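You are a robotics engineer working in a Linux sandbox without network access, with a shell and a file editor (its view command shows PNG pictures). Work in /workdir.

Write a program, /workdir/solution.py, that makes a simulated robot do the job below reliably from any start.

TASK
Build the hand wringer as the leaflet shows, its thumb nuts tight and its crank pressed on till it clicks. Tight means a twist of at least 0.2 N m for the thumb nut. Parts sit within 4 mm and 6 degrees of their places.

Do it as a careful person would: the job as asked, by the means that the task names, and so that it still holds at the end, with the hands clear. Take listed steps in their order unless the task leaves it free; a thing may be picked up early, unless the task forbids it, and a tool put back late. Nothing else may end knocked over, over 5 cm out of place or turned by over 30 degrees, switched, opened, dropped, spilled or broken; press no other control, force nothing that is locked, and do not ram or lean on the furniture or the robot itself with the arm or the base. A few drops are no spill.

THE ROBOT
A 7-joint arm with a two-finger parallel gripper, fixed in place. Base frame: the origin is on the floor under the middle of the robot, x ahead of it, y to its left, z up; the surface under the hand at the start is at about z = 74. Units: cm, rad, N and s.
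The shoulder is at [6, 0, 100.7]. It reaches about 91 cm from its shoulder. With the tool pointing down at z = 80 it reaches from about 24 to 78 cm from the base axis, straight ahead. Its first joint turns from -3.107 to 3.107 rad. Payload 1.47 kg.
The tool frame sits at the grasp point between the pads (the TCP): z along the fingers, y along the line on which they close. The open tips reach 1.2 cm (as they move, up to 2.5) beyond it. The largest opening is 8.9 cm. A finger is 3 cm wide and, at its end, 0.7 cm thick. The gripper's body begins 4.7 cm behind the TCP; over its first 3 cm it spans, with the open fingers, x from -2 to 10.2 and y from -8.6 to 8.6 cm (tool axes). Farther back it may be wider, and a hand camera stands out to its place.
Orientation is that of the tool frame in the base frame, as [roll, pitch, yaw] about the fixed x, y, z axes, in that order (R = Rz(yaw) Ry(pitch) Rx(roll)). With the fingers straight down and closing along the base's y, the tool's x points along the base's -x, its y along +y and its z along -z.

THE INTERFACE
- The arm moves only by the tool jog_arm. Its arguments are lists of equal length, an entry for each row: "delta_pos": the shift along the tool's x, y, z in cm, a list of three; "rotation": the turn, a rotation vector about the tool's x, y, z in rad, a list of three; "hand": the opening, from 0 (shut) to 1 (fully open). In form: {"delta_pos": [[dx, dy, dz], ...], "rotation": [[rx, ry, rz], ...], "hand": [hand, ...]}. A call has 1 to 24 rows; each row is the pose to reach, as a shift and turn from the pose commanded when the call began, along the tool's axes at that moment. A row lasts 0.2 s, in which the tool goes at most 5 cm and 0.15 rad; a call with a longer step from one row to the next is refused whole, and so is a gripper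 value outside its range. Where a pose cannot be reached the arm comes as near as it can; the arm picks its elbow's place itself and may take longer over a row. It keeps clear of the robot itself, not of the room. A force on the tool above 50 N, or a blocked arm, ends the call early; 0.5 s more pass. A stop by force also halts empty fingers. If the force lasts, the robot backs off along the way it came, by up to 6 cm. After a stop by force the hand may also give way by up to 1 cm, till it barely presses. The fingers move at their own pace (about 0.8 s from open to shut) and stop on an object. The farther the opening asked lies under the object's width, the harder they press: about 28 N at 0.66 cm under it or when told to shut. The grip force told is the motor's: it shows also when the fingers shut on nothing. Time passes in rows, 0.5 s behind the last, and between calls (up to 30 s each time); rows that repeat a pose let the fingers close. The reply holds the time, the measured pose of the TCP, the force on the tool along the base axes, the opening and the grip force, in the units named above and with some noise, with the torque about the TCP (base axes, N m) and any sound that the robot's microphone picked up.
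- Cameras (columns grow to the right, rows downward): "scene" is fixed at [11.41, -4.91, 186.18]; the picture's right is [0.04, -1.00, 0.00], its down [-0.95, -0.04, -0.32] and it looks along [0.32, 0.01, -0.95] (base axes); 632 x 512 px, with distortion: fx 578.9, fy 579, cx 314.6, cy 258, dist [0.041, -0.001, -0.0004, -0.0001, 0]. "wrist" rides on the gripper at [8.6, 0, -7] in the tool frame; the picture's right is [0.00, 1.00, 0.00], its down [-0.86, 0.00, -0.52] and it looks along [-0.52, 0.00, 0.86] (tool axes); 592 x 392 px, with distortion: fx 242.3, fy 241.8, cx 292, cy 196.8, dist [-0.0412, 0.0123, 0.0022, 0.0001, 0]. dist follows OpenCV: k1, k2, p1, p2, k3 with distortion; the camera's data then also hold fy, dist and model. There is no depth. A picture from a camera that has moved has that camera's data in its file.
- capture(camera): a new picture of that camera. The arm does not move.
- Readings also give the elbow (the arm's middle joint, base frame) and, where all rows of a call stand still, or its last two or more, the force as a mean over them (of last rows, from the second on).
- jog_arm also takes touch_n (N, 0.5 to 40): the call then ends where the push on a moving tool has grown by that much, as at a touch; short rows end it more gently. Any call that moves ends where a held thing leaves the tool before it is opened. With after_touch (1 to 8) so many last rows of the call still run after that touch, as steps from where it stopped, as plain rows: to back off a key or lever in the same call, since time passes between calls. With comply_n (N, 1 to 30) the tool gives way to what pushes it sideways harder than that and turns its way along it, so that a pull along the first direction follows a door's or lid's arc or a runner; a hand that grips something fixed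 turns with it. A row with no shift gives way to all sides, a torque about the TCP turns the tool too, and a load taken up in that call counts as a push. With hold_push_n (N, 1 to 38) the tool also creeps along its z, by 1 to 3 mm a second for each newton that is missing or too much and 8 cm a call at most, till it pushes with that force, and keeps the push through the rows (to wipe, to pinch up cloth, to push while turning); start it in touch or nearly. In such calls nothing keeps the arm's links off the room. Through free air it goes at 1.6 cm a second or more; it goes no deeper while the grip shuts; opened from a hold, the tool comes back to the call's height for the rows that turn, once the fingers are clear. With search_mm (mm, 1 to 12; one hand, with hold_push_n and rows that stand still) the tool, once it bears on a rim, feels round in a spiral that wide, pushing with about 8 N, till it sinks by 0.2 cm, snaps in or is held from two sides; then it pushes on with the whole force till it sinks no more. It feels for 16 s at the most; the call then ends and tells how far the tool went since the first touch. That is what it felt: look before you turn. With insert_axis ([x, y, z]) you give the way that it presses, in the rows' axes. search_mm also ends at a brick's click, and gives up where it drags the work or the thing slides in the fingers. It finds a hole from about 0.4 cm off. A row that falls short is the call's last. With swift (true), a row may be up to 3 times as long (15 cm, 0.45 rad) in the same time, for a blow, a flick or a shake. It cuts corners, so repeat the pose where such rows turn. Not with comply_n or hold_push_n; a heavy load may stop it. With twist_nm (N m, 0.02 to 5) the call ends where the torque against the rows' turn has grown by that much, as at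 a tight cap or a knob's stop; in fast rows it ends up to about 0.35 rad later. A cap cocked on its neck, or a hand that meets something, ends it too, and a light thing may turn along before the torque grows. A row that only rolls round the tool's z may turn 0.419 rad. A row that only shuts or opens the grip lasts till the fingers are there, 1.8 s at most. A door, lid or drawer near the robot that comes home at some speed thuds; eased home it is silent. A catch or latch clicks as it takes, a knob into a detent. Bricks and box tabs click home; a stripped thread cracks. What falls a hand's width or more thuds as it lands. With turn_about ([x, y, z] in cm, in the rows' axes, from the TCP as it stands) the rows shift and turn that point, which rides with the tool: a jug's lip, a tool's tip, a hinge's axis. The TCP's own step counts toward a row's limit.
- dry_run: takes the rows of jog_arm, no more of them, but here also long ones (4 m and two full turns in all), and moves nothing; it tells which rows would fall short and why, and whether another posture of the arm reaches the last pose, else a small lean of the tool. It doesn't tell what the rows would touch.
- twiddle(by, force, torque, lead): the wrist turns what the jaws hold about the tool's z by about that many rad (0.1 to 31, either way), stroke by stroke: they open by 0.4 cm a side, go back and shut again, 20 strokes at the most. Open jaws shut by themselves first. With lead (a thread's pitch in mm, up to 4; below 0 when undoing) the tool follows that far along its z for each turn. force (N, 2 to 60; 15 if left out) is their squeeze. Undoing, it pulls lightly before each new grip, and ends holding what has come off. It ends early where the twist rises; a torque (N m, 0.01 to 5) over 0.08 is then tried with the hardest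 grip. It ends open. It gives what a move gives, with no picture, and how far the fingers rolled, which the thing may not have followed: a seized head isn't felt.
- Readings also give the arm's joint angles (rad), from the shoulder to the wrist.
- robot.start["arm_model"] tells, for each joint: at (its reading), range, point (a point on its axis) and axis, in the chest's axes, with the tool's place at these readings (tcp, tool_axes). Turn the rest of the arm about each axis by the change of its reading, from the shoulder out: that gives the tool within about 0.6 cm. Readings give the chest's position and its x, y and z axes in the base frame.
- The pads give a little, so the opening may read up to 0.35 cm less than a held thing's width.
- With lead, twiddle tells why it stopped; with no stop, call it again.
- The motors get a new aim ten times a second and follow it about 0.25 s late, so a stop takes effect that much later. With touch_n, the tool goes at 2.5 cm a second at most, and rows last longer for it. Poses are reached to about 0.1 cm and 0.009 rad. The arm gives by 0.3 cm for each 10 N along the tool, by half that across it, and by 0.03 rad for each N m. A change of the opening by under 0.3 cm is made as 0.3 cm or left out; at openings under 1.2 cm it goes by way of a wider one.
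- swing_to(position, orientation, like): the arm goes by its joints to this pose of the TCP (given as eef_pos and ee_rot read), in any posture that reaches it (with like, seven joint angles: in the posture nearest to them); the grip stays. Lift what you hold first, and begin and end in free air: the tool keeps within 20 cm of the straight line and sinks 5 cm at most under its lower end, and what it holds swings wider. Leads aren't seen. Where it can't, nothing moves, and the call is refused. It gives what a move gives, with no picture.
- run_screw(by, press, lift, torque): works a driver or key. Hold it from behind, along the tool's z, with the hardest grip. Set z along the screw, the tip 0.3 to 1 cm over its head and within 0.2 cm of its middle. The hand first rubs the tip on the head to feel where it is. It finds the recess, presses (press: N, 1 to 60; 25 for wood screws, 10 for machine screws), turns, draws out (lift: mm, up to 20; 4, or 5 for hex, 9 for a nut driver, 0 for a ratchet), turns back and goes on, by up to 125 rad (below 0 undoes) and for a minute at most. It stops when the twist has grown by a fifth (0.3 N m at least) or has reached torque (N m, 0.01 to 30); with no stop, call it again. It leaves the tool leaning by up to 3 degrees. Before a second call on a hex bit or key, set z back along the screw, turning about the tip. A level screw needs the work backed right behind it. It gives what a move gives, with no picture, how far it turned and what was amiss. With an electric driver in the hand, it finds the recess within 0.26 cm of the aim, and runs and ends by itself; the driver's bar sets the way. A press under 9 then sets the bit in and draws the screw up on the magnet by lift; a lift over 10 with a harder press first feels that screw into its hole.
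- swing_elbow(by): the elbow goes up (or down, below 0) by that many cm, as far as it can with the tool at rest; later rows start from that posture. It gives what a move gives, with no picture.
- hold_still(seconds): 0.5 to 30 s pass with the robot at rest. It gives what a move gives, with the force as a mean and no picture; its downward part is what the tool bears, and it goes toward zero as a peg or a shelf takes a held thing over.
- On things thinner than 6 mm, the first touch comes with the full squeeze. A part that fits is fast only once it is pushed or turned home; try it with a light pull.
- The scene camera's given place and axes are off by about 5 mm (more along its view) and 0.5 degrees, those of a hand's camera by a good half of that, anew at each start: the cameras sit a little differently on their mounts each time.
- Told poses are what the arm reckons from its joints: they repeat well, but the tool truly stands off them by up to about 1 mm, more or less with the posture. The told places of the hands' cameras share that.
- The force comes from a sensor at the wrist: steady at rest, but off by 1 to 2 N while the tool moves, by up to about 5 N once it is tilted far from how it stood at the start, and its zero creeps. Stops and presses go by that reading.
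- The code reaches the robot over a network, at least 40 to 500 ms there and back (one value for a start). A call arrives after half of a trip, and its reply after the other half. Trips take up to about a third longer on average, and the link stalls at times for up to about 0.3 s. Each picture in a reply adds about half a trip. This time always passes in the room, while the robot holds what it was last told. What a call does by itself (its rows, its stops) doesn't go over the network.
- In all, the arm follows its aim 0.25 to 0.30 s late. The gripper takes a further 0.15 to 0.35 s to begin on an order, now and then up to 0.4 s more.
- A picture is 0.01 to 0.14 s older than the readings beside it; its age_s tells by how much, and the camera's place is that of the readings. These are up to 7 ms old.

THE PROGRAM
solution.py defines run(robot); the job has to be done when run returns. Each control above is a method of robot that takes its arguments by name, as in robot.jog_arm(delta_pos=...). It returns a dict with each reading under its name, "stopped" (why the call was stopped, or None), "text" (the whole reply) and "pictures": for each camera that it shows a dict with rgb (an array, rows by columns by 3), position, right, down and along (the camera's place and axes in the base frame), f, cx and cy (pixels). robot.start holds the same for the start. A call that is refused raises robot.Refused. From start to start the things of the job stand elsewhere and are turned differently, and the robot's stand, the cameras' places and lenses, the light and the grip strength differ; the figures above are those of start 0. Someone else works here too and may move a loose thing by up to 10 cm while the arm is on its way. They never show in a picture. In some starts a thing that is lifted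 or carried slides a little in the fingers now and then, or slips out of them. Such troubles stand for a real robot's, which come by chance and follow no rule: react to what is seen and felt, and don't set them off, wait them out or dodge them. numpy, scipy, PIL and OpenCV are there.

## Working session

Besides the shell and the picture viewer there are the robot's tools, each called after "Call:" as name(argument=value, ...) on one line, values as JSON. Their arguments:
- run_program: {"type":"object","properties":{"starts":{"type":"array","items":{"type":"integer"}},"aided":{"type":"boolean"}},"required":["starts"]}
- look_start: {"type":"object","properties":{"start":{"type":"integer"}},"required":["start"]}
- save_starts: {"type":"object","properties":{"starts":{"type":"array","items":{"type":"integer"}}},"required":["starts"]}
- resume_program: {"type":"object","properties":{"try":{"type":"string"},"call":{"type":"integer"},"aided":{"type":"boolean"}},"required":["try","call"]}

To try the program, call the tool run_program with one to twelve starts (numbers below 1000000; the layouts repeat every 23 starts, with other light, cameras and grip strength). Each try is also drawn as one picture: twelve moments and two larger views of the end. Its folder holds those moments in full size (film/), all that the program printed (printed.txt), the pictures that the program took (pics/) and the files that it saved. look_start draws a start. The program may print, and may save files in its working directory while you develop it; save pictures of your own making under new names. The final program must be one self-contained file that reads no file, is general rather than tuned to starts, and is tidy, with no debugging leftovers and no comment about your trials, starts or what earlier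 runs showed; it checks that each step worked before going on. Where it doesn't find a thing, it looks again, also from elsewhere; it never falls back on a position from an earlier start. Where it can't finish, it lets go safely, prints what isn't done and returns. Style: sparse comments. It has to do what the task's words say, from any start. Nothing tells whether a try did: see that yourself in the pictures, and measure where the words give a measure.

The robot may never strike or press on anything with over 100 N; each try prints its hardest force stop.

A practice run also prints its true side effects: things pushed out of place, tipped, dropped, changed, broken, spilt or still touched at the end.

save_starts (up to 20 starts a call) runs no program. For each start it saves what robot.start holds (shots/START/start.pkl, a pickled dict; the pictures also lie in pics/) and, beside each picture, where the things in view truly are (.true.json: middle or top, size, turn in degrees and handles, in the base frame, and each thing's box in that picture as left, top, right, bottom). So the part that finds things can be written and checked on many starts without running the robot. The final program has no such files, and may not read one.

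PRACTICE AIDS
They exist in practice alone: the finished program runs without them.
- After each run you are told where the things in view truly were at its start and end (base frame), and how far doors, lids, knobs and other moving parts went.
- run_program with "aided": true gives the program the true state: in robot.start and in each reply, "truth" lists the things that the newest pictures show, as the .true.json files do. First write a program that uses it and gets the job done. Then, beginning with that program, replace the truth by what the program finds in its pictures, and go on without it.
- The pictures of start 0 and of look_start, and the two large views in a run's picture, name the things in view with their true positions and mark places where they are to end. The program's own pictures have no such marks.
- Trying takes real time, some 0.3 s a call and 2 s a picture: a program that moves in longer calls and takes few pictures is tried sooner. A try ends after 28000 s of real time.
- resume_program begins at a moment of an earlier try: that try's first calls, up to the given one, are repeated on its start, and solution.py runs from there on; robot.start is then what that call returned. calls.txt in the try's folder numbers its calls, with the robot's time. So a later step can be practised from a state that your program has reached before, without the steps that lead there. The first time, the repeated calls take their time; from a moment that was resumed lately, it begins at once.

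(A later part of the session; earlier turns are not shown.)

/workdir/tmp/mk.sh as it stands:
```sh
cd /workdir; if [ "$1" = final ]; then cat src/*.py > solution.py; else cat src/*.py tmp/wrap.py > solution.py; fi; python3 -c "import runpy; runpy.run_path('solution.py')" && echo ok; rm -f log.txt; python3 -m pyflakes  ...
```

```bash
cd /workdir && cat src/a_base.py src/k_plan.py; sed -n '218,279p' src/d_kinds.py
```

```text
"""Builds the hand wringer as its leaflet shows.

The parts are found by fitting models of their edges to the hand camera's pictures. Each is gripped (and set down
and gripped anew if it lies badly), measured in the fingers, fitted by feel and checked before the next is fetched.
Lengths are in cm, and poses are 4 x 4 matrices in the base frame unless said otherwise.
"""
import collections
import contextlib
import copy
import functools
import itertools
import math

import cv2
import numpy as np
from scipy import ndimage
from scipy.spatial.transform import Rotation

UP = np.array([0.0, 0.0, 1.0])
TABLE, BOARD, BED_TOP = 74.0, 0.9, 2.1
ROD_X, ROD_Y, ROD_TOP, COLLAR = 11.5, 3.0, 17.05, 15.1
OPEN = 8.88
CAMERA = np.array([8.625, 0.0, -7.0])
CAMERA_TILT = 0.5434


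class Trouble(Exception):
    """An attempt did not work."""


class Failure(Exception):
    """A step cannot be done."""


def unit(v):
    v = np.asarray(v, float)
    return v / (np.linalg.norm(v, axis=-1, keepdims=True) + 1e-12)


def wrap(a, period=2 * math.pi):
    return (a + period / 2) % period - period / 2


def turn(w):
    return cv2.Rodrigues(np.asarray(w, float))[0]


def rotvec(R):
    return Rotation.from_matrix(R).as_rotvec()


def rx(a):
    return turn([a, 0, 0])


def ry(a):
    return turn([0, a, 0])


def rz(a):
    return turn([0, 0, a])


def pose(p=(0, 0, 0), R=None):
    T = np.eye(4)
    T[:3, 3] = p
    if R is not None:
        T[:3, :3] = R
    return T


def inv(T):
    return pose(-T[:3, :3].T @ T[:3, 3], T[:3, :3].T)


def apply(T, X):
    return np.asarray(X, float) @ T[:3, :3].T + T[:3, 3]


def moved(T, d):
    return pose(T[:3, 3] + d, T[:3, :3])


def between(A, B, f):
    return pose(A[:3, 3] + f * (B[:3, 3] - A[:3, 3]), A[:3, :3] @ turn(f * rotvec(A[:3, :3].T @ B[:3, :3])))


def apart(A, B):
    return np.linalg.norm(A[:3, 3] - B[:3, 3]), np.linalg.norm(rotvec(A[:3, :3].T @ B[:3, :3]))


def heading(v):
    return math.atan2(v[1], v[0])


def flat(a):
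    return np.array([math.cos(a), math.sin(a), 0.0])


def downward(yaw, lean=0.0):
    """Tool axes with the camera facing `yaw` and the fingers leaning that way by `lean`."""
    return rz(yaw) @ ry(-lean) @ np.diag([-1.0, 1.0, -1.0])


LENS = pose(CAMERA, ry(-CAMERA_TILT) @ rz(math.pi / 2))


Take = collections.namedtuple("Take", "cost grasp width opening")
Put = collections.namedtuple("Put", "cost goal drop opening away")
# A pose for a part, the heights from which it may be let go, and the hand's way in and out as shifts from there.
Goal = collections.namedtuple("Goal", "cost pose drops way")
STAND_OFF = 2.5
LEANS = [sign * lean for lean in (0, 12, 21, 30, 37, 45, 60) for sign in (1, -1)][1:]
PAD = np.array([(x, 0.0, -z) for x in np.arange(-1.3, 1.31, 0.2) for z in np.arange(0.15, 2.8, 0.2)])


def closings(thing, grip):
    """The directions, in the part's axes, along which the fingers may close, each with the way down."""
    kind, up = thing.kind, thing.T[2, :3]
    if grip.across is not None:
        lines = [s * np.eye(3)[grip.across] for s in (1, -1)]
        downs = np.vstack([np.eye(3), -np.eye(3)])
        return [(y, downs[(downs @ up + 9 * np.abs(downs @ y)).argmin()]) for y in lines if abs(y @ up) < 0.45]
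    axis = np.eye(3)[kind.axis]
    if abs(axis @ up) > 0.7:
        down = -axis * np.sign(axis @ up)
        return [(flat(a), down) for a in np.radians(np.arange(0, 360, 15))]
    lines = [turn(axis * roll) @ unit(np.cross(axis, up)) for roll in (0.0, 0.4, -0.4)]
    return [(s * y, np.cross(axis, y)) for y in lines for s in (1, -1)]


def hold_cost(kind, grasp, width):
    """How poor a grip is: by the pads' area on the part and their distance from its middle."""
    X = apply(grasp, PAD + [0, 0, tip(width)])
    gaps = np.array([kind.distance(X + s * width / 2 * grasp[:3, 1]) for s in (-1, 1)])
    touch = gaps < (0.04 + gaps.min(1, keepdims=True))
    if gaps.min() < -0.2 or gaps.min(1).max() > 0.15 or touch.sum(1).min() < 5:
        return np.inf
    lever = np.linalg.norm(np.mean([X[t].mean(0) for t in touch], axis=0) - kind.middle)
    return 12 / touch.sum(1).min() + (0.12 * lever if kind.radius < 8 else 0.0)


def lean_cost(down):
    return (np.arccos(np.clip(down, -1, 1)) / 0.8) ** 2


def strain(q):
    """The cost of a far-rolled wrist, a stretched or folded elbow and a shoulder that leans back."""
    excess = [abs(q[6]) - 1.9, abs(q[6]) - 2.76, 0.95 - q[3], 0.62 - q[3], q[3] - 3.0, -0.6 - q[1]]
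    return np.maximum(0, excess) @ [0.4, 5.0, 1.0, 10.0, 10.0, 3.0]


def grasps(thing):
    """All ways to grip the thing as it lies: (cost, tool pose in its axes, width), cheapest first."""
    kind, up, found = thing.kind, thing.T[2, :3], []
    floor = (kind.hull @ up).min() + 0.25
    for grip in kind.grips:
        for (y, down), lean in itertools.product(closings(thing, grip), LEANS):
            z = turn(y * math.radians(lean)) @ down
            x = np.cross(y, z)
            for spot, (i, side), depth in itertools.product(grip.spots, enumerate(grip.sideways), grip.deeper):
                point = np.array(spot) + side * x + depth * z
                corner = 1.5 * abs(x @ up) + (grip.width / 2 + 1.0) * abs(y @ up)
                point = point + unit(up - y * (up @ y)) * max(0.0, floor + corner - point @ up)
                grasp = pose(point - z * tip(grip.width), np.c_[x, y, z])
                cost = hold_cost(kind, grasp, grip.width) + lean_cost(-z @ up) + 0.15 * (i > 0) + 2 * abs(y @ up)
                if cost < np.inf and -z @ up > 0.4:
                    found.append((cost + grip.cost, grasp, grip.width))
    return sorted(found, key=lambda f: f[0])


def centred(grasp, slack=0.25):
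    """Whether the tool's axis is the part's, as it must be to screw a nut on."""
    return grasp[2, 2] < -0.997 and np.linalg.norm(apply(inv(grasp), UP)[:2]) < slack


def suits(kind, grasp):
    """Whether a part that is held like this can be fitted: the crank is pressed on by hub and handle together."""
    return centred(grasp) if kind is NUT else kind is not CRANK or abs(grasp[2, 1]) > 0.9


def variants(kind, T):
    """All poses in which the part looks as it does at T."""
    angles = np.radians(range(0, 360, 15))
    turns = [np.eye(3)] if kind.axis is None else [turn(np.eye(3)[kind.axis] * a) for a in angles]
    pivot = kind.middle if kind.axis != 0 else np.zeros(3)
    return [T @ pose(pivot - R @ pivot, R) for R in (twin @ spin for twin in kind.twins for spin in turns)]


def rise_for(kind, seat):
    """How far over its seat a part is clear of the rods."""
    return 6.0 if kind is CRANK else ROD_TOP + 1.0 - seat[2, 3] - kind.hull[:, 2].min()


def upward(height):
    return np.linspace(0, height, int(height / 1.7) + 2)[:, None] * UP


def clear_of(thing, T, width):
    """How far over the gripping pose T the fingers are well clear of the thing, and it is clear of the rods."""
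    heights = apply(thing.T, thing.kind.hull)[:, 2]
    off_rods = TABLE + ROD_TOP + 1.0 - heights.min() if heights.min() > TABLE + BED_TOP - 0.4 else 0.0
    return max(5.0, off_rods, heights.max() + 2.5 - apply(T, (0, 0, tip(width)))[2])


def flips(kind, R):
    """How many quarter turns a part with axes R lacks to stand as it does in the wringer."""
    if kind.axis == 0 or kind is CRANK:
        return round(abs(R[2, 0]))
    return round(math.acos(np.clip(max(R[2] @ twin[2] for twin in kind.twins), -1, 1)) / (math.pi / 2))


class Planner:
    """Chooses how to take a part and how to put it down."""

    def __init__(self, arm, world):
        self.arm, self.world, self.snags, self.postures = arm, world, [], {}

    def posture(self, T):
        cell = 1.5 if np.linalg.norm(T[:3, 3] - self.arm.kin.shoulder) < 67 else 0.2
        key = np.rint(T[:3] * [30, 30, 30, 1] / cell).astype(int).tobytes(), cell
        if key not in self.postures:
            self.postures[key] = self.arm.kin.stretch(T)
        return self.postures[key]

    def way_in(self, T, width, way, thing, taking):
        """The cost of coming along `way` to T and closing or opening there, and the opening for it."""
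        least = -0.3 if taking else 0.1
        shut = self.world.clearance(placed(moved(T, way[0]), hand_balls(round(width, 1))), [thing], 0.6)
        best, opening = -1.0, None
        for extra in (1.4, 0.7, 0.5) if shut > least else ():
            trial = round(min(OPEN, width + extra), 1)
            balls = np.vstack([placed(moved(T, shift), hand_balls(trial)) for shift in way])
            gap = min(shut, self.world.clearance(balls, [] if taking else [thing], 0.6))
            if gap > best + 0.02:
                best, opening = gap, trial
            if gap >= min(shut, extra / 2 - 0.1, 0.35):
                break
        squeeze = 10 * max(0.0, 0.12 - best) * (1 + len(self.snags))
        return (2.5 * (0.6 - best) + squeeze if best > least else np.inf), opening

    def reach_cost(self, T, way, thing):
        """How awkward T and the end of its way are for the arm; poses like those that failed cost more."""
        q = self.posture(T)
        if q is None or self.world.clearance(self.arm.kin.links(q), [thing], 1.5) < 1.5:
            return np.inf
        joints = [q] + [self.posture(moved(T, shift)) for shift in way[[way[:, 2].argmax(), -1]]]
        if any(p is None for p in joints):
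            return np.inf
        snags = sum(all(np.less(apart(T, snag), (1.2, 0.25))) for snag in self.snags)
        return np.abs(q) @ [0, 0, 0.3, 0, 0.2, 0, 0.15] + max(map(strain, joints)) + 1.5 * snags

    def put(self, thing, grasp, width, goals, bound=np.inf):
        """The best way to one of the goals with this grasp; None if there is none."""
        P = np.array([goal.pose for goal in goals]).reshape(-1, 4, 4) @ grasp
        costs = np.array([goal.cost for goal in goals]) + 0.6 * lean_cost(-P[:, 2, 2])
        costs[P[:, 2, 2] > -0.25] = np.inf
        balls = hand_balls(round(width, 1))
        lowest = (P[:, 2, :3] @ balls[:, :3].T - balls[:, 3]).min(1) + P[:, 2, 3]
        best = None
        for i in np.argsort(costs):
            for drop in goals[i].drops:
                cost = costs[i] + 0.7 * drop
                if cost >= bound or lowest[i] + drop < TABLE + 0.1:
                    continue
                way = np.maximum(goals[i].way, (-np.inf, -np.inf, drop))
                tight, opening = self.way_in(P[i], width, way, thing, False)
                if cost + tight < bound:
                    cost += tight + self.reach_cost(P[i], way, thing)
                    if cost < bound:
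                        best, bound = Put(cost, goals[i].pose, drop, opening, way[-1]), cost - 0.1
                    break
        return best

    def plan(self, thing, goals, fitting):
        """The best way to take the thing to one of the goals, as (Take, Put); None if there is none."""
        best, bound = None, 12.0 if fitting else 20.0
        for cost, grasp, width in grasps(thing):
            if cost >= bound:
                break
            if fitting and not suits(thing.kind, grasp):
                continue
            T = thing.T @ grasp
            way = upward(clear_of(thing, T, width))
            tight, opening = self.way_in(T, width, way, thing, True)
            cost += tight + (self.reach_cost(T, way, thing) if cost + tight < bound else 0.0)
            put = self.put(thing, grasp, width, goals, bound - cost) if cost < bound else None
            if put:
                best, bound = (Take(cost, grasp, width, opening), put), cost + put.cost - 0.1
            elif best:
                # The longer the search goes on, the more another plan has to gain.
                bound -= 0.008 if cost < bound else 0.002
        return best

    def seat_goals(self, kind, seat):
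        """The ways for a part to sit at its seat, which is given in the bed's axes."""
        T = self.world.of(BED)[0].T @ seat
        rise = rise_for(kind, seat)
        if kind is not CRANK:
            drops = [d for d in (0, 0.4, 0.8, 1.5, 2.5, 4.5) if d == 0 or (kind in THREADED and d < rise - 2.5)]
            return [Goal(0.0, V, drops, upward(rise)) for V in variants(kind, T)]
        way_in = np.vstack([STAND_OFF / 2 * T[:3, 0], upward(rise) + STAND_OFF * T[:3, 0]])
        others, goals = [t for t in self.world.things if t.kind in (CRANK, DRIVE)], []
        for angle, side in itertools.product((1.57, 1.25, 1.9, 0.95, 2.2), (1, -1)):
            V = T @ pose(R=rx(side * angle))
            if self.world.clearance(specks(np.vstack(apply(V, kind.skin) + way_in[:, None])), others) > 0:
                way_out = upward(rise)[:, 2:] * side * V[:3, 1]
                goals.append(Goal(float(angle > 1.6), V, [0], np.vstack([way_out[:1], way_in, way_out])))
        return goals

    def handle_grip(self, crank):
        """The best tool pose for closing on the handle of the hanging crank; None if there is none."""
        options, way = [], upward(8)
        for yaw, lean, tilt in itertools.product((0, math.pi), (0, -0.2, -0.4, 0.15), (0, 0.35, -0.35)):
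            R = rx(tilt) @ ry(-lean) @ downward(yaw)
            T = crank.T @ pose(np.array([4.9, 0, -4.6]) + R[:, 2] * (0.6 - tip(2.0)), R)
            tight = max(self.way_in(T, width, way, crank, True)[0] for width in (2.1, 6.6))
            options.append((tight + self.reach_cost(T, way, crank) + abs(tilt) + 0.5 * abs(lean), T))
        cost, T = min(options, key=lambda option: option[0])
        return T if cost < np.inf else None

    def drag(self, pan):
        """Where closed fingers go into the pan and how they move to give it room; None if it has enough."""
        def room(shift):
            T = moved(pan.T, shift * across)
            return self.world.clearance(np.vstack([placed(T @ grasp, hand_balls(7.0)), placed(T, rim)]), [pan], 0.3)

        across, rim = unit(pan.T[:3, 1] * [1, 1, 0]), specks(PAN.points * [1, 1, 0] + 0.6 * UP)
        for _, grasp, _ in grasps(pan):
            T = moved(pan.T @ grasp, 0.4 * UP)
            shift = max(np.arange(-2.4, 2.5, 0.3), key=lambda s: room(s) - 0.02 * abs(s))
            stroke = across * (shift + 1.9 * np.sign(shift))
            if self.reach_cost(T, np.vstack([upward(5), stroke]), pan) < np.inf:
                return (T, stroke) if room(shift) > room(0) + 0.2 else None
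        return None

    def clutter(self, thing):
        """Points on everything else that stands on the boards or near them."""
        return np.vstack([apply(t.T, t.kind.studs if t.kind in BOARDS else t.kind.skin)
                          for t in self.world.things if t is not thing])

    def free_spots(self, thing, clutter):
        """The roomiest places for setting a part down: on the boards, or on the table between them and the bed."""
        bases, radius = [t for t in self.world.things if t.kind in BOARDS + [BED]], thing.kind.radius
        area = cv2.convexHull(np.vstack([apply(t.T, t.kind.hull)[:, :2] for t in bases]).astype(np.float32))
        xy = np.array([p for p in itertools.product(range(-90, 90, 2), repeat=2)
                       if cv2.pointPolygonTest(area, p, True) > 0], float)
        out = np.min([base.beyond(xy) for base in bases], axis=0)
        X = np.c_[xy, TABLE + BOARD * (out < 0)][(out > radius + 0.5) | (out < -4)]
        room = np.linalg.norm(X[:, None, :2] - clutter[:, :2], axis=2).min(1).clip(0, radius + 8)
        far = np.abs(np.linalg.norm((X - self.arm.kin.shoulder)[:, :2], axis=1) - 50)
        merit, spots = room - 0.25 * far - 0.5 * np.maximum(0, far - 14) - 2 * (X[:, 2] == TABLE), []
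        for snag in self.snags:
            merit -= 5 * (np.linalg.norm(X[:, :2] - snag[:2, 3], axis=1) < 7)
        for i in np.argsort(-merit):
            if room[i] > min(radius + 1, 5) and all(np.linalg.norm(X[i] - s) > 7 for s in spots):
                spots.append(X[i])
        return spots[:3]

    def rest_goals(self, thing):
        """Ways to set a part down in the open: upright, or else lying with its top free and towards the robot."""
        kind, clutter, goals = thing.kind, self.clutter(thing), []
        for (rank, spot), rest, yaw in itertools.product(enumerate(self.free_spots(thing, clutter)), kind.rests,
                                                         np.radians(range(0, 360, 45))):
            out = heading(spot - self.arm.kin.shoulder)
            T = kind.resting(rz(out + yaw) @ rest, spot, spot[2])
            if Thing(kind, T).distance(clutter).min() > 1.0:
                left, cost = flips(kind, rest), 0.3 * rank
                if left:
                    top = min((T[:3, :3] @ twin[:, 2] for twin in kind.twins), key=lambda top: top @ flat(out))
                    hand = np.array([[*(spot + f * (top + UP)), 6] for f in (9, 14)])
                    cost += 5 + 2 * top @ flat(out) + 6 * (left >= flips(kind, thing.T[:3, :3]))
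                    cost += 3 * (self.world.clearance(hand, [thing]) < 0)
                upright = kind.axis is not None and abs(rest[2, kind.axis]) > 0.9
                goals += [Goal(cost, V, (0, 0.4, 0.8), upward(4)) for V in variants(kind, T)[::24 if upright else 1]]
        return goals

    def relocation(self, thing):
        """A plan for setting a part down elsewhere; if there is one, one that brings it nearer to upright."""
        goals, left = self.rest_goals(thing), flips(thing.kind, thing.T[:3, :3])
        better = [goal for goal in goals if flips(thing.kind, goal.pose[:3, :3]) < left]
        return (better and self.plan(thing, better, fitting=False)) or self.plan(thing, goals, fitting=False)
    return k


BED, PAN, BRIDGE, CRANK, LEAFLET = make_bed(), make_pan(), make_bridge(), make_crank(), make_leaflet()
PEDESTAL, WOOD, PRESSURE = make_pedestal(), make_wood(), make_pressure()
DRIVE, IDLE, SPRING, NUT = make_drive(), make_idle(), make_spring(), make_nut()
FINGERS = make_fingers()
BOARDS = [make_board("roller board", 15, chocks=(3, 6, 10, 13)),
          make_board("parts board", 13, pegs=(-8.7, -2.9, 2.9, 8.7))]
SCENERY = [LEAFLET] + BOARDS
LONG, SHORT = [BRIDGE, DRIVE, IDLE, PAN], [PEDESTAL, WOOD, PRESSURE, CRANK, NUT, SPRING]
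PARTS, THREADED = LONG + SHORT, [PEDESTAL, WOOD, PRESSURE, SPRING, BRIDGE]
ENDS, AXLE = (-ROD_X, ROD_X), 7.1
RODS = ((-ROD_X, -ROD_Y), (ROD_X, ROD_Y), (-ROD_X, ROD_Y), (ROD_X, -ROD_Y))
# The leaflet's steps: each part with its seat in the bed's axes.
STEPS = [(kind, pose(place)) for kind, places in (
    (PAN, [(0, 0, BED_TOP)]),
    (PEDESTAL, [(x, 0, BED_TOP) for x in ENDS]),
    (DRIVE, [(0, 0, AXLE)]),
    (WOOD, [(x, 0, AXLE) for x in ENDS]),
    (IDLE, [(0, 0, 11.2)]),
    (PRESSURE, [(x, 0, 11.2) for x in ENDS]),
    (SPRING, [(x, y, 13.0) for x, y in RODS]),
    (BRIDGE, [(0, 0, 15.4)]),
    (NUT, [(x, y, 16.2) for x, y in RODS]),
    (CRANK, [(COLLAR, 0, AXLE)])) for place in places]


class Thing:
    """Something of a kind at pose T; a fitted part also has its seat in the bed's axes."""

    def __init__(self, kind, T):
        self.kind, self.T = kind, T
        self.score, self.evidence, self.seat = 0.0, 0.0, None

    @property
    def middle(self):
        return apply(self.T, self.kind.middle)

    def distance(self, X):
        return self.kind.distance(apply(inv(self.T), X))

    def beyond(self, xy):
        """How far points lie outside the footprint of a board or the bed."""
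        return (np.abs((xy - self.T[:2, 3]) @ self.T[:2, :2]) - self.kind.boxes[0][1][:2]).max(-1)

    def entry(self, X, D, grow=0.0):
        back = inv(self.T)
        return self.kind.entry(apply(back, X), D @ back[:3, :3].T, grow)

    def clashes(self, other):
        if np.linalg.norm(self.middle - other.middle) > self.kind.radius + other.kind.radius:
            return False
        X = np.vstack([apply(t.T, t.kind.marrow) for t in (self, other)])
        X = X[np.maximum(self.distance(X), other.distance(X)) < -0.15]
        # The bed's rods pass through the parts, and the rollers' shafts through the blocks.
        for a, b in ((self, other), (other, self)):
            if a.kind is BED:
                X = X[X[:, 2] < TABLE + BED_TOP]
            elif a.kind in (DRIVE, IDLE) and b.kind in (PEDESTAL, WOOD, PRESSURE):
                X = X[np.abs(apply(inv(a.T), X)[:, 0]) < ROD_X - 1.5]
        return len(X) > 0
```

```bash
cd /workdir && bash tmp/mk.sh final && awk 'length>120{print FILENAME": "FNR}' solution.py; wc -l solution.py; grep -n "#" solution.py; grep -n "print(\|open(\|pickle\|truth" solution.py; cp solution.py tmp/final_048.py; md5sum solution.py
```

```text
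ok
2387 solution.py
285:# The closing direction (None: any across the part's axis), the width, where the fingertips may go
286:# (spots on the part, with shifts across the fingers and along them), and the extra cost of a makeshift grip.
514:# The leaflet's steps: each part with its seat in the bed's axes.
555:        # The bed's rods pass through the parts, and the rollers' shafts through the blocks.
1653:        # These far views are less exact than the close ones before, and count only if the bed has clearly moved.
1660:# A pose for a part, the heights from which it may be let go, and the hand's way in and out as shifts from there.
1841:                # The longer the search goes on, the more another plan has to gain.
1935:# The nuts' pitch in mm, their twist in N m, and the angle from a rod's tip down to the bridge.
2223:        # Blocks that come down on a roller's shaft keep outward, off its shoulder.
2240:        # A part that is well onto its rods may be left to fall the last bit.
2335:                print("A thumb nut was not found tight when it was tried again.")
2386:        print(f"Not done ({why}): " + ", ".join(kind.name for kind, _ in job.world.todo))
a0208769b4389fbc844d2030d852430c  solution.py
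```

Call:
run_program(starts=[460007,460012,460013,460014,460015,460016,460017,460018,460019,460020,460021,460022])

```text
start 460007: the program ran to its end; ended at 2128 s after 696 calls; force stops 0; side effects: none; picture: runs/048_start460007/film.png
truly, at the start (base frame, cm): wringer bed middle [34.1, 46.0, 82.5], turned 126.0 degrees; drip pan middle [15.2, 75.3, 75.7], turned 45.0 degrees; pedestal block middle [48.6, 22.1, 77.4], turned 43.0 degrees; wooden block middle [52.5, 26.0, 76.9], turned 43.0 degrees; pressure block middle [69.1, 10.8, 76.3], turned 51.0 degrees; pedestal block middle [57.4, 13.3, 77.4], turned 47.0 degrees; wooden block middle [61.3, 17.2, 76.9], turned 47.0 degrees; pressure block middle [65.2, 21.1, 76.7], turned 47.0 degrees; drive roller middle [24.9, 65.8, 76.9], turned -45.0 degrees; idle roller middle [19.9, 70.6, 76.9], turned -45.0 degrees; wringer bridge middle [9.5, 81.0, 76.2], turned 45.0 degrees; pressure spring middle [54.3, 10.5, 75.2], turned -57.0 degrees; pressure spring middle [62.4, 31.6, 76.1], turned -45.0 degrees; pressure spring middle [65.8, 25.7, 76.1], turned 117.0 degrees; pressure spring middle [77.9, 27.2, 76.1], turned -111.0 degrees; thumb nut middle [42.6, 27.7, 74.8], turned -122.0 degrees
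truly, at the end (base frame, cm): wringer bed middle [34.1, 46.0, 82.5], turned 126.0 degrees; drip pan middle [34.1, 46.0, 76.9], turned 126.0 degrees; pedestal block middle [40.9, 36.7, 78.6], turned -54.0 degrees; wooden block middle [27.3, 55.3, 83.1], turned -54.0 degrees; pressure block middle [41.0, 36.7, 87.0], turned 126.0 degrees; pedestal block middle [27.3, 55.3, 78.6], turned 127.0 degrees; wooden block middle [40.9, 36.7, 83.1], turned 126.0 degrees; pressure block middle [27.3, 55.3, 87.0], turned 126.0 degrees; drive roller middle [33.2, 47.2, 81.1], turned 36.0 degrees; idle roller middle [34.1, 46.0, 85.2], turned 36.0 degrees; wringer bridge middle [34.0, 46.0, 90.7], turned -54.0 degrees; pressure spring middle [29.7, 57.1, 88.2], turned 103.0 degrees; pressure spring middle [24.9, 53.5, 88.2], turned 20.0 degrees; pressure spring middle [38.5, 35.0, 88.2], turned 95.0 degrees; pressure spring middle [43.4, 38.5, 88.2], turned -87.0 degrees; thumb nut middle [43.3, 38.5, 91.0], turned -92.0 degrees

start 460012: the program ran to its end; ended at 2380 s after 923 calls; force stops 0; side effects: none; picture: runs/048_start460012/film.png
truly, at the start (base frame, cm): wringer bed middle [39.4, 46.8, 82.5], turned -132.0 degrees; drip pan middle [13.4, 74.7, 75.7], turned 47.0 degrees; pedestal block middle [48.6, 22.1, 77.4], turned 43.0 degrees; wooden block middle [65.1, 7.7, 76.6], turned -5.0 degrees; pressure block middle [56.4, 29.8, 76.7], turned 43.0 degrees; pedestal block middle [57.4, 13.3, 77.4], turned 47.0 degrees; wooden block middle [61.3, 17.2, 76.9], turned 47.0 degrees; pressure block middle [65.2, 19.2, 76.7], turned 47.0 degrees; drive roller middle [23.5, 65.6, 76.9], turned -43.0 degrees; idle roller middle [18.2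, 70.2, 76.9], turned -43.0 degrees; wringer bridge middle [7.5, 80.2, 76.2], turned 47.0 degrees; pressure spring middle [51.9, 12.5, 74.7], turned 140.0 degrees; pressure spring middle [57.9, 22.8, 76.1], turned 138.0 degrees; pressure spring middle [66.1, 29.9, 76.1], turned -56.0 degrees; pressure spring middle [81.2, 23.0, 75.2], turned -7.0 degrees; thumb nut middle [42.1, 27.8, 74.8], turned 173.0 degrees
truly, at the end (base frame, cm): wringer bed middle [39.4, 46.8, 82.5], turned -132.0 degrees; drip pan middle [39.4, 46.8, 76.9], turned 48.0 degrees; pedestal block middle [47.0, 55.5, 78.6], turned 49.0 degrees; wooden block middle [47.0, 55.5, 83.1], turned -132.0 degrees; pressure block middle [47.0, 55.5, 87.0], turned -131.0 degrees; pedestal block middle [31.8, 38.2, 78.6], turned -131.0 degrees; wooden block middle [31.7, 38.2, 83.1], turned -131.0 degrees; pressure block middle [31.7, 38.2, 87.0], turned -131.0 degrees; drive roller middle [38.4, 45.7, 81.1], turned 139.0 degrees; idle roller middle [39.4, 47.0, 85.2], turned -41.0 degrees; wringer bridge middle [39.4, 46.8, 90.7], turned 49.0 degrees; pressure spring middle [29.5, 40.2, 88.2], turned -146.0 degrees; pressure spring middle [49.2, 53.5, 88.2], turned -175.0 degrees; pressure spring middle [34.1, 36.2, 88.2], turned 113.0 degrees; pressure spring middle [44.7, 57.4, 88.2], turned 102.0 degrees; thumb nut middle [44.8, 57.4, 91.0], turned -26.0 degrees

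start 460013: the program ran to its end; ended at 2070 s after 669 calls; force stops 0; side effects: none; picture: runs/048_start460013/film.png
truly, at the start (base frame, cm): wringer bed middle [38.3, 40.7, 82.5], turned -107.0 degrees; drip pan middle [12.4, 68.7, 75.7], turned 44.0 degrees; pedestal block middle [48.6, 15.0, 77.4], turned 43.0 degrees; wooden block middle [52.5, 18.9, 76.9], turned 43.0 degrees; pressure block middle [56.4, 22.8, 76.7], turned 43.0 degrees; pedestal block middle [57.4, 6.2, 77.4], turned 47.0 degrees; wooden block middle [61.3, 10.1, 76.9], turned 47.0 degrees; pressure block middle [65.2, 14.0, 76.7], turned 47.0 degrees; drive roller middle [22.0, 59.0, 76.9], turned -46.0 degrees; idle roller middle [17.0, 63.9, 76.9], turned -46.0 degrees; wringer bridge middle [6.9, 74.4, 76.2], turned 44.0 degrees; pressure spring middle [59.1, 32.5, 76.1], turned 141.0 degrees; pressure spring middle [64.8, 21.4, 76.1], turned 121.0 degrees; pressure spring middle [76.4, 23.5, 76.1], turned 25.0 degrees; pressure spring middle [77.3, 13.2, 75.2], turned -108.0 degrees; thumb nut middle [44.6, 23.9, 74.8], turned -171.0 degrees
truly, at the end (base frame, cm): wringer bed middle [38.3, 40.7, 82.5], turned -107.0 degrees; drip pan middle [38.3, 40.8, 76.9], turned 73.0 degrees; pedestal block middle [34.9, 29.7, 78.6], turned 73.0 degrees; wooden block middle [41.8, 51.6, 83.1], turned 73.0 degrees; pressure block middle [34.9, 29.7, 87.0], turned 73.0 degrees; pedestal block middle [41.8, 51.6, 78.6], turned 73.0 degrees; wooden block middle [34.9, 29.7, 83.1], turned 73.0 degrees; pressure block middle [41.7, 51.7, 87.0], turned 72.0 degrees; drive roller middle [38.8, 42.2, 81.1], turned -17.0 degrees; idle roller middle [38.3, 40.6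, 85.2], turned -17.0 degrees; wringer bridge middle [38.2, 40.8, 90.7], turned 73.0 degrees; pressure spring middle [44.6, 50.8, 88.2], turned 105.0 degrees; pressure spring middle [32.0, 30.6, 88.2], turned 163.0 degrees; pressure spring middle [38.9, 52.5, 88.2], turned 106.0 degrees; pressure spring middle [37.8, 28.8, 88.2], turned -50.0 degrees; thumb nut middle [37.7, 28.9, 91.0], turned -117.0 degrees

start 460014: the program ran to its end; ended at 2243 s after 712 calls; force stops 0; side effects: none; picture: runs/048_start460014/film.png
truly, at the start (base frame, cm): wringer bed middle [40.8, 45.1, 82.5], turned -130.0 degrees; drip pan middle [15.9, 70.8, 75.7], turned 45.0 degrees; pedestal block middle [52.2, 18.5, 77.4], turned 43.0 degrees; wooden block middle [56.1, 22.4, 76.9], turned 43.0 degrees; pressure block middle [60.0, 26.3, 76.7], turned 43.0 degrees; pedestal block middle [61.0, 9.8, 77.4], turned 47.0 degrees; wooden block middle [63.3, 15.8, 76.9], turned -112.0 degrees; pressure block middle [68.7, 17.5, 76.7], turned 47.0 degrees; drive roller middle [25.7, 61.4, 76.9], turned -45.0 degrees; idle roller middle [20.6, 66.2, 76.9], turned -45.0 degrees; wringer bridge middle [10.2, 76.4, 76.2], turned 45.0 degrees; pressure spring middle [56.4, 33.5, 75.2], turned -166.0 degrees; pressure spring middle [72.7, 23.6, 76.1], turned 134.0 degrees; pressure spring middle [70.6, 21.2, 76.1], turned -33.0 degrees; pressure spring middle [77.9, 13.8, 75.2], turned 163.0 degrees; thumb nut middle [60.3, 39.8, 74.8], turned -100.0 degrees
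truly, at the end (base frame, cm): wringer bed middle [40.7, 45.1, 82.5], turned -130.0 degrees; drip pan middle [40.8, 45.2, 76.9], turned 50.0 degrees; pedestal block middle [33.3, 36.3, 78.6], turned -129.0 degrees; wooden block middle [33.3, 36.3, 83.1], turned -130.0 degrees; pressure block middle [48.2, 53.9, 87.0], turned -130.0 degrees; pedestal block middle [48.2, 53.9, 78.6], turned -131.0 degrees; wooden block middle [48.2, 53.9, 83.1], turned 50.0 degrees; pressure block middle [33.2, 36.3, 87.0], turned -130.0 degrees; drive roller middle [39.8, 43.9, 81.1], turned 140.0 degrees; idle roller middle [40.7, 45.2, 85.2], turned -40.0 degrees; wringer bridge middle [40.7, 45.2, 90.7], turned 50.0 degrees; pressure spring middle [35.6, 34.5, 88.2], turned -12.0 degrees; pressure spring middle [50.4, 52.0, 88.2], turned 33.0 degrees; thumb nut middle [35.6, 34.4, 91.0], turned 146.0 degrees; thumb nut middle [45.9, 55.8, 91.0], turned -18.0 degrees; thumb nut middle [31.0, 38.3, 91.0], turned -104.0 degrees

start 460015: the program ran to its end; ended at 2048 s after 637 calls; force stops 0; side effects: none; picture: runs/048_start460015/film.png
truly, at the start (base frame, cm): wringer bed middle [47.5, -0.4, 82.5], turned 0.0 degrees; drip pan middle [46.8, 38.9, 75.7], turned -4.0 degrees; pedestal block middle [32.8, -26.3, 77.4], turned -138.0 degrees; wooden block middle [40.5, -23.8, 76.9], turned -2.0 degrees; pressure block middle [47.9, -46.7, 75.8], turned 83.0 degrees; pedestal block middle [35.0, -36.2, 77.4], turned 2.0 degrees; wooden block middle [40.5, -36.2, 76.9], turned 2.0 degrees; pressure block middle [46.0, -36.2, 76.7], turned 2.0 degrees; drive roller middle [46.1, 25.3, 76.9], turned -94.0 degrees; idle roller middle [46.4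, 32.3, 76.9], turned -94.0 degrees; wringer bridge middle [47.3, 46.8, 76.2], turned -4.0 degrees; pressure spring middle [45.6, -22.7, 76.1], turned 165.0 degrees; pressure spring middle [54.8, -27.5, 76.1], turned 173.0 degrees; pressure spring middle [58.2, -37.5, 76.1], turned 130.0 degrees; pressure spring middle [57.1, -45.8, 75.2], turned -155.0 degrees; thumb nut middle [53.8, -14.5, 74.8], turned 154.0 degrees
truly, at the end (base frame, cm): wringer bed middle [47.5, -0.4, 82.5], turned 0.0 degrees; drip pan middle [47.5, -0.4, 76.9], turned 0.0 degrees; pedestal block middle [59.0, -0.5, 78.6], turned 0.0 degrees; wooden block middle [35.9, -0.5, 83.1], turned -180.0 degrees; pressure block middle [59.1, -0.5, 87.0], turned -180.0 degrees; pedestal block middle [36.0, -0.5, 78.6], turned -180.0 degrees; wooden block middle [59.1, -0.5, 83.1], turned -180.0 degrees; pressure block middle [36.0, -0.5, 87.0], turned 0.0 degrees; drive roller middle [46.0, -0.5, 81.1], turned 90.0 degrees; idle roller middle [47.5, -0.5, 85.2], turned -90.0 degrees; wringer bridge middle [47.5, -0.5, 90.7], turned 0.0 degrees; pressure spring middle [36.0, 2.5, 88.2], turned -60.0 degrees; pressure spring middle [36.0, -3.5, 88.2], turned 123.0 degrees; pressure spring middle [59.0, 2.5, 88.2], turned 38.0 degrees; pressure spring middle [59.0, -3.5, 88.2], turned 163.0 degrees; thumb nut middle [59.0, -3.4, 91.0], turned -159.0 degrees

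start 460016: the program ran to its end; ended at 2080 s after 707 calls; force stops 0; side effects: none; picture: runs/048_start460016/film.png
truly, at the start (base frame, cm): wringer bed middle [34.9, 44.3, 82.5], turned 79.0 degrees; drip pan middle [11.1, 70.1, 75.7], turned 46.0 degrees; pedestal block middle [45.1, 18.5, 77.4], turned 43.0 degrees; wooden block middle [49.0, 22.4, 76.9], turned 43.0 degrees; pressure block middle [74.8, 18.0, 76.4], turned -118.0 degrees; pedestal block middle [53.9, 9.8, 77.4], turned 47.0 degrees; wooden block middle [57.8, 13.6, 76.9], turned 47.0 degrees; pressure block middle [61.7, 17.5, 76.7], turned 47.0 degrees; drive roller middle [20.9, 60.6, 76.9], turned -44.0 degrees; idle roller middle [15.8, 65.4, 76.9], turned -44.0 degrees; wringer bridge middle [5.4, 75.7, 76.2], turned 46.0 degrees; pressure spring middle [46.5, 10.3, 75.2], turned -7.0 degrees; pressure spring middle [57.7, 22.5, 76.1], turned 36.0 degrees; pressure spring middle [66.1, 27.1, 76.1], turned 164.0 degrees; pressure spring middle [71.9, 13.1, 75.2], turned 78.0 degrees; thumb nut middle [38.7, 23.9, 74.8], turned 13.0 degrees
truly, at the end (base frame, cm): wringer bed middle [34.9, 44.2, 82.5], turned 79.0 degrees; drip pan middle [34.8, 44.4, 76.9], turned 79.0 degrees; pedestal block middle [32.6, 32.9, 78.6], turned -101.0 degrees; wooden block middle [37.2, 55.6, 83.1], turned 79.0 degrees; pressure block middle [37.2, 55.6, 87.0], turned 79.0 degrees; pedestal block middle [37.2, 55.6, 78.6], turned 78.0 degrees; wooden block middle [32.5, 32.9, 83.1], turned 79.0 degrees; pressure block middle [32.5, 32.9, 87.0], turned 79.0 degrees; drive roller middle [35.2, 45.7, 81.1], turned -12.0 degrees; idle roller middle [34.9, 44.4,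 85.2], turned -12.0 degrees; wringer bridge middle [35.0, 44.3, 90.7], turned 78.0 degrees; pressure spring middle [35.5, 32.4, 88.2], turned 105.0 degrees; pressure spring middle [29.7, 33.5, 88.2], turned -23.0 degrees; pressure spring middle [40.2, 54.9, 88.2], turned 162.0 degrees; pressure spring middle [34.3, 56.1, 88.2], turned -25.0 degrees; thumb nut middle [29.7, 33.6, 91.0], turned 67.0 degrees

start 460017: the program ran to its end; ended at 2048 s after 640 calls; force stops 0; side effects: none; picture: runs/048_start460017/film.png
truly, at the start (base frame, cm): wringer bed middle [37.2, 37.9, 82.5], turned 56.0 degrees; drip pan middle [9.6, 63.6, 75.7], turned 42.0 degrees; pedestal block middle [45.1, 11.5, 77.4], turned 43.0 degrees; wooden block middle [49.0, 15.3, 76.9], turned 43.0 degrees; pressure block middle [52.9, 19.2, 76.7], turned 43.0 degrees; pedestal block middle [53.9, 2.7, 77.4], turned 47.0 degrees; wooden block middle [57.8, 6.6, 76.9], turned 47.0 degrees; pressure block middle [61.7, 10.5, 76.7], turned 47.0 degrees; drive roller middle [18.7, 53.5, 76.9], turned -48.0 degrees; idle roller middle [14.0, 58.7, 76.9], turned -48.0 degrees; wringer bridge middle [4.3, 69.6, 76.2], turned 42.0 degrees; pressure spring middle [43.4, 18.7, 76.1], turned 52.0 degrees; pressure spring middle [58.9, 21.0, 76.1], turned -45.0 degrees; pressure spring middle [63.0, 16.9, 76.1], turned -45.0 degrees; pressure spring middle [78.6, 14.8, 74.7], turned -121.0 degrees; thumb nut middle [55.1, 28.6, 75.7], turned -84.0 degrees
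truly, at the end (base frame, cm): wringer bed middle [37.2, 37.9, 82.5], turned 56.0 degrees; drip pan middle [37.2, 37.9, 76.9], turned 56.0 degrees; pedestal block middle [43.6, 47.4, 78.6], turned -124.0 degrees; wooden block middle [30.8, 28.2, 83.1], turned -124.0 degrees; pressure block middle [30.8, 28.2, 87.0], turned 56.0 degrees; pedestal block middle [30.8, 28.3, 78.6], turned -124.0 degrees; wooden block middle [43.6, 47.5, 83.1], turned -124.0 degrees; pressure block middle [43.6, 47.4, 87.0], turned 56.0 degrees; drive roller middle [36.4, 36.5, 81.1], turned 146.0 degrees; idle roller middle [37.2, 37.9, 85.2], turned -34.0 degrees; wringer bridge middle [37.2, 37.9, 90.7], turned 56.0 degrees; pressure spring middle [41.1, 49.1, 88.2], turned -76.0 degrees; pressure spring middle [46.1, 45.8, 88.2], turned 11.0 degrees; pressure spring middle [28.3, 30.0, 88.2], turned -123.0 degrees; pressure spring middle [33.3, 26.7, 88.2], turned -29.0 degrees; thumb nut middle [28.3, 30.0, 91.0], turned -110.0 degrees

start 460018: the program ran to its end; ended at 1842 s after 624 calls; force stops 0; side effects: none; picture: runs/048_start460018/film.png
truly, at the start (base frame, cm): wringer bed middle [49.5, 0.4, 82.5], turned 111.0 degrees; drip pan middle [49.0, 37.5, 75.7], turned 0.0 degrees; pedestal block middle [35.0, -23.8, 77.4], turned -2.0 degrees; wooden block middle [52.9, -47.0, 76.0], turned -134.0 degrees; pressure block middle [46.0, -23.8, 76.7], turned -2.0 degrees; pedestal block middle [35.0, -36.2, 77.4], turned 2.0 degrees; wooden block middle [40.5, -36.2, 76.9], turned 2.0 degrees; pressure block middle [46.0, -36.2, 76.7], turned 2.0 degrees; drive roller middle [49.2, 23.9, 76.9], turned -90.0 degrees; idle roller middle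 [49.0, 30.9, 76.9], turned -90.0 degrees; wringer bridge middle [49.0, 45.5, 76.2], turned 0.0 degrees; pressure spring middle [30.3, -30.6, 75.2], turned -99.0 degrees; pressure spring middle [51.5, -26.8, 76.1], turned -90.0 degrees; pressure spring middle [51.5, -32.6, 76.1], turned -90.0 degrees; pressure spring middle [41.9, -25.0, 76.1], turned 161.0 degrees; thumb nut middle [33.0, -15.4, 74.8], turned 68.0 degrees
truly, at the end (base frame, cm): wringer bed middle [49.5, 0.4, 82.5], turned 112.0 degrees; drip pan middle [49.5, 0.3, 76.9], turned -69.0 degrees; pedestal block middle [45.2, 11.1, 78.6], turned 111.0 degrees; wooden block middle [45.2, 11.2, 83.1], turned -69.0 degrees; pressure block middle [45.2, 11.1, 87.0], turned -69.0 degrees; pedestal block middle [53.7, -10.3, 78.6], turned 111.0 degrees; wooden block middle [53.7, -10.4, 83.1], turned 111.0 degrees; pressure block middle [53.7, -10.4, 87.0], turned 112.0 degrees; drive roller middle [50.0, -1.1, 81.1], turned -158.0 degrees; idle roller middle [49.5, 0.2, 85.2], turned -158.0 degrees; wringer bridge middle [49.5, 0.4, 90.7], turned -69.0 degrees; pressure spring middle [42.5, 10.1, 88.2], turned -93.0 degrees; pressure spring middle [50.9, -11.4, 88.2], turned 19.0 degrees; pressure spring middle [48.0, 12.2, 88.2], turned 20.0 degrees; pressure spring middle [56.5, -9.2, 88.2], turned -150.0 degrees; thumb nut middle [42.5, 10.0, 91.0], turned 155.0 degrees

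start 460019: the program ran to its end; ended at 2159 s after 723 calls; force stops 0; side effects: none; picture: runs/048_start460019/film.png
truly, at the start (base frame, cm): wringer bed middle [29.1, 49.9, 82.5], turned -119.0 degrees; drip pan middle [8.7, 73.8, 75.7], turned 45.0 degrees; pedestal block middle [41.6, 22.1, 77.4], turned 43.0 degrees; wooden block middle [45.5, 26.0, 76.9], turned 43.0 degrees; pressure block middle [49.4, 29.8, 76.7], turned 43.0 degrees; pedestal block middle [50.3, 13.3, 77.4], turned 47.0 degrees; wooden block middle [54.2, 17.2, 76.9], turned 47.0 degrees; pressure block middle [58.1, 21.1, 76.7], turned 47.0 degrees; drive roller middle [18.3, 64.3, 76.9], turned -45.0 degrees; idle roller middle [13.3, 69.1, 76.9], turned -45.0 degrees; wringer bridge middle [3.1, 79.5, 76.2], turned 45.0 degrees; pressure spring middle [50.0, 43.1, 75.2], turned 169.0 degrees; pressure spring middle [69.1, 31.3, 76.1], turned -6.0 degrees; pressure spring middle [60.9, 25.1, 76.1], turned 102.0 degrees; pressure spring middle [54.4, 32.3, 76.1], turned -36.0 degrees; thumb nut middle [39.4, 32.0, 74.8], turned -48.0 degrees
truly, at the end (base frame, cm): wringer bed middle [29.1, 49.9, 82.5], turned -119.0 degrees; drip pan middle [29.1, 50.1, 76.9], turned 61.0 degrees; pedestal block middle [34.7, 59.9, 78.6], turned -120.0 degrees; wooden block middle [23.5, 39.8, 83.1], turned -119.0 degrees; pressure block middle [34.7, 60.0, 87.0], turned 61.0 degrees; pedestal block middle [23.4, 39.8, 78.6], turned -119.0 degrees; wooden block middle [34.7, 60.0, 83.1], turned -119.0 degrees; pressure block middle [23.5, 39.8, 87.0], turned -119.0 degrees; drive roller middle [28.4, 48.5, 81.1], turned 151.0 degrees; idle roller middle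 [29.2, 50.0, 85.2], turned -29.0 degrees; wringer bridge middle [29.1, 49.9, 90.7], turned 61.0 degrees; pressure spring middle [26.1, 38.4, 88.2], turned -25.0 degrees; pressure spring middle [37.3, 58.5, 88.2], turned -152.0 degrees; pressure spring middle [20.8, 41.4, 88.2], turned -163.0 degrees; thumb nut middle [32.0, 61.4, 91.0], turned -137.0 degrees; thumb nut middle [20.9, 41.3, 91.0], turned -8.0 degrees

start 460020: the program ran to its end; ended at 1973 s after 713 calls; force stops 0; side effects: none; picture: runs/048_start460020/film.png
truly, at the start (base frame, cm): wringer bed middle [40.5, 38.9, 82.5], turned 18.0 degrees; drip pan middle [16.3, 63.7, 75.7], turned 48.0 degrees; pedestal block middle [78.4, 5.2, 76.5], turned -80.0 degrees; wooden block middle [50.4, 10.3, 76.9], turned 60.0 degrees; pressure block middle [60.0, 19.2, 76.7], turned 43.0 degrees; pedestal block middle [61.0, 2.7, 77.4], turned 47.0 degrees; wooden block middle [64.8, 6.6, 76.9], turned 47.0 degrees; pressure block middle [68.7, 10.5, 76.7], turned 47.0 degrees; drive roller middle [26.6, 54.8, 76.9], turned -42.0 degrees; idle roller middle [21.3, 59.3, 76.9], turned -42.0 degrees; wringer bridge middle [10.3, 69.0, 76.2], turned 48.0 degrees; pressure spring middle [54.9, 17.5, 76.1], turned 63.0 degrees; pressure spring middle [72.1, 12.1, 76.1], turned -109.0 degrees; pressure spring middle [80.0, 22.1, 76.1], turned -80.0 degrees; pressure spring middle [77.6, 11.9, 76.1], turned -136.0 degrees; thumb nut middle [57.2, 29.4, 74.8], turned 49.0 degrees
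truly, at the end (base frame, cm): wringer bed middle [40.5, 38.9, 82.5], turned 18.0 degrees; drip pan middle [40.6, 39.0, 76.9], turned 18.0 degrees; pedestal block middle [51.5, 42.6, 78.6], turned 18.0 degrees; wooden block middle [29.5, 35.3, 83.1], turned -162.0 degrees; pressure block middle [51.5, 42.6, 87.0], turned -162.0 degrees; pedestal block middle [29.6, 35.3, 78.6], turned -162.0 degrees; wooden block middle [51.5, 42.6, 83.1], turned -162.0 degrees; pressure block middle [29.6, 35.2, 87.0], turned -162.0 degrees; drive roller middle [39.1, 38.5, 81.1], turned 108.0 degrees; idle roller middle [40.6, 38.9, 85.2], turned -72.0 degrees; wringer bridge middle [40.6, 38.9, 90.7], turned 18.0 degrees; pressure spring middle [30.6, 32.5, 88.2], turned 154.0 degrees; pressure spring middle [52.4, 39.7, 88.2], turned -46.0 degrees; pressure spring middle [50.5, 45.5, 88.2], turned 18.0 degrees; pressure spring middle [28.7, 38.2, 88.2], turned -30.0 degrees; thumb nut middle [50.5, 45.4, 91.0], turned 90.0 degrees

start 460021: the program ran to its end; ended at 1875 s after 656 calls; force stops 0; side effects: none; picture: runs/048_start460021/film.png
truly, at the start (base frame, cm): wringer bed middle [38.1, 38.1, 82.5], turned -134.0 degrees; drip pan middle [14.9, 67.2, 75.7], turned 43.0 degrees; pedestal block middle [48.6, 15.0, 77.4], turned 43.0 degrees; wooden block middle [53.5, 16.9, 76.9], turned -147.0 degrees; pressure block middle [56.4, 22.8, 76.7], turned 43.0 degrees; pedestal block middle [74.6, 21.1, 77.4], turned 155.0 degrees; wooden block middle [61.3, 10.1, 76.9], turned 47.0 degrees; pressure block middle [65.2, 14.0, 76.7], turned 47.0 degrees; drive roller middle [24.2, 57.3, 76.9], turned -47.0 degrees; idle roller middle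 [19.4, 62.3, 76.9], turned -47.0 degrees; wringer bridge middle [9.5, 73.1, 76.2], turned 43.0 degrees; pressure spring middle [54.9, 1.8, 75.2], turned 176.0 degrees; pressure spring middle [68.5, 16.3, 76.1], turned -87.0 degrees; pressure spring middle [63.4, 25.8, 76.1], turned 88.0 degrees; pressure spring middle [75.2, 10.5, 75.2], turned 90.0 degrees; thumb nut middle [52.6, 32.0, 74.8], turned 142.0 degrees
truly, at the end (base frame, cm): wringer bed middle [38.1, 38.1, 82.5], turned -134.0 degrees; drip pan middle [38.2, 38.2, 76.9], turned 46.0 degrees; pedestal block middle [46.1, 46.4, 78.6], turned -134.0 degrees; wooden block middle [30.2, 29.8, 83.1], turned 46.0 degrees; pressure block middle [46.2, 46.4, 87.0], turned -134.0 degrees; pedestal block middle [30.3, 29.8, 78.6], turned -134.0 degrees; wooden block middle [46.2, 46.4, 83.1], turned -134.0 degrees; pressure block middle [30.1, 29.8, 87.0], turned 46.0 degrees; drive roller middle [37.1, 37.0, 81.1], turned 136.0 degrees; idle roller middle [38.2, 38.1, 85.2], turned -44.0 degrees; wringer bridge middle [38.1, 38.2, 90.7], turned 46.0 degrees; pressure spring middle [32.4, 27.8, 88.2], turned -89.0 degrees; pressure spring middle [48.2, 44.4, 88.2], turned 44.0 degrees; pressure spring middle [28.1, 31.9, 88.2], turned 1.0 degrees; pressure spring middle [43.9, 48.6, 88.2], turned 1.0 degrees; thumb nut middle [32.3, 27.7, 91.0], turned 23.0 degrees

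start 460022: the program ran to its end; ended at 1884 s after 629 calls; force stops 0; side effects: none; picture: runs/048_start460022/film.png
truly, at the start (base frame, cm): wringer bed middle [33.7, 37.7, 82.5], turned -179.0 degrees; drip pan middle [9.0, 64.9, 75.7], turned 44.0 degrees; pedestal block middle [45.1, 11.5, 77.4], turned 43.0 degrees; wooden block middle [49.0, 15.4, 76.9], turned 43.0 degrees; pressure block middle [52.9, 19.2, 76.7], turned 43.0 degrees; pedestal block middle [53.9, 2.7, 77.4], turned 47.0 degrees; wooden block middle [56.4, 5.6, 76.9], turned 44.0 degrees; pressure block middle [61.7, 10.5, 76.7], turned 47.0 degrees; drive roller middle [18.6, 55.3, 76.9], turned -46.0 degrees; idle roller middle [13.6, 60.2, 76.9], turned -46.0 degrees; wringer bridge middle [3.4, 70.6, 76.2], turned 44.0 degrees; pressure spring middle [43.7, 22.8, 75.2], turned 179.0 degrees; pressure spring middle [59.6, 17.8, 76.1], turned 109.0 degrees; pressure spring middle [73.0, 20.6, 76.1], turned 127.0 degrees; pressure spring middle [70.2, 4.1, 75.2], turned 24.0 degrees; thumb nut middle [52.1, 27.2, 75.7], turned 54.0 degrees
truly, at the end (base frame, cm): wringer bed middle [33.7, 37.7, 82.5], turned -179.0 degrees; drip pan middle [33.8, 37.8, 76.9], turned 1.0 degrees; pedestal block middle [22.2, 37.5, 78.6], turned -179.0 degrees; wooden block middle [45.3, 37.8, 83.1], turned -179.0 degrees; pressure block middle [45.3, 37.8, 87.0], turned -180.0 degrees; pedestal block middle [45.3, 37.8, 78.6], turned -179.0 degrees; wooden block middle [22.1, 37.6, 83.1], turned -179.0 degrees; pressure block middle [22.1, 37.6, 87.0], turned -179.0 degrees; drive roller middle [35.3, 37.7, 81.1], turned -89.0 degrees; idle roller middle [33.7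, 37.7, 85.2], turned -89.0 degrees; wringer bridge middle [33.8, 37.7, 90.7], turned 1.0 degrees; pressure spring middle [22.2, 34.6, 88.2], turned -46.0 degrees; pressure spring middle [22.1, 40.5, 88.2], turned 166.0 degrees; pressure spring middle [45.2, 40.8, 88.2], turned 124.0 degrees; pressure spring middle [45.2, 34.8, 88.2], turned 168.0 degrees; thumb nut middle [22.2, 40.5, 91.0], turned 60.0 degrees
```

```bash
cd /workdir && md5sum solution.py tmp/final_048.py && cat tmp/ends.py && for d in runs/048_*; do echo "$d: [$(cat $d/printed.txt)]"; done; ls runs/048_start460007 runs/048_start460007/film; sed -n '1,3p' runs/048_start460007/calls.txt | cut -c1-250; grep -i twiddle runs/048_start460007/calls.txt | tail -3 | cut -c1-300; python3 tmp/ends.py 048
```

```text
a0208769b4389fbc844d2030d852430c  solution.py
a0208769b4389fbc844d2030d852430c  tmp/final_048.py
import sys,glob,cv2,numpy as np
ims=[]
for d in sorted(glob.glob('/workdir/runs/%s_start*'%sys.argv[1])):
    f=sorted(glob.glob(d+'/film/*.png'))[-1]; im=cv2.imread(f); H,W=im.shape[:2]
    hsv=cv2.cvtColor(im,cv2.COLOR_BGR2HSV); m=((hsv[...,0]>55)&(hsv[...,0]<90)&(hsv[...,1]>70)&(hsv[...,2]>35)).astype(np.uint8)
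    n,lab,st,c=cv2.connectedComponentsWithStats(cv2.dilate(m,np.ones((3,3)))); k=1+np.argmax(st[1:,4]); cx,cy=c[k]
    s=int(W*0.36); p=cv2.getRectSubPix(im,(s,s),(float(cx),float(cy-s*0.15))); p=cv2.resize(p,(330,330),interpolation=cv2.INTER_CUBIC)
    cv2.putText(p,d.split('start')[-1],(4,16),0,.55,(0,255,255),1); ims.append(p)
while len(ims)%4: ims.append(0*ims[0])
cv2.imwrite('/workdir/tmp/o.png',np.vstack([np.hstack(ims[i:i+4]) for i in range(0,len(ims),4)]))
runs/048_start460007: []
runs/048_start460012: []
runs/048_start460013: []
runs/048_start460014: []
runs/048_start460015: []
runs/048_start460016: []
runs/048_start460017: []
runs/048_start460018: []
runs/048_start460019: []
runs/048_start460020: []
runs/048_start460021: []
runs/048_start460022: []
runs/048_start460007:
calls.txt
film
film.png
pics
printed.txt
solution.py

runs/048_start460007/film:
00_0s.png
01_68s.png
02_133s.png
03_194s.png
04_272s.png
05_420s.png
06_602s.png
07_921s.png
08_1133s.png
09_1463s.png
10_1835s.png
11_2128s.png
1 3.0 s swing_to
2 3.4 s capture
3 5.8 s swing_to
605 1922.7 s twiddle
615 1962.2 s twiddle
622 1984.3 s twiddle
```

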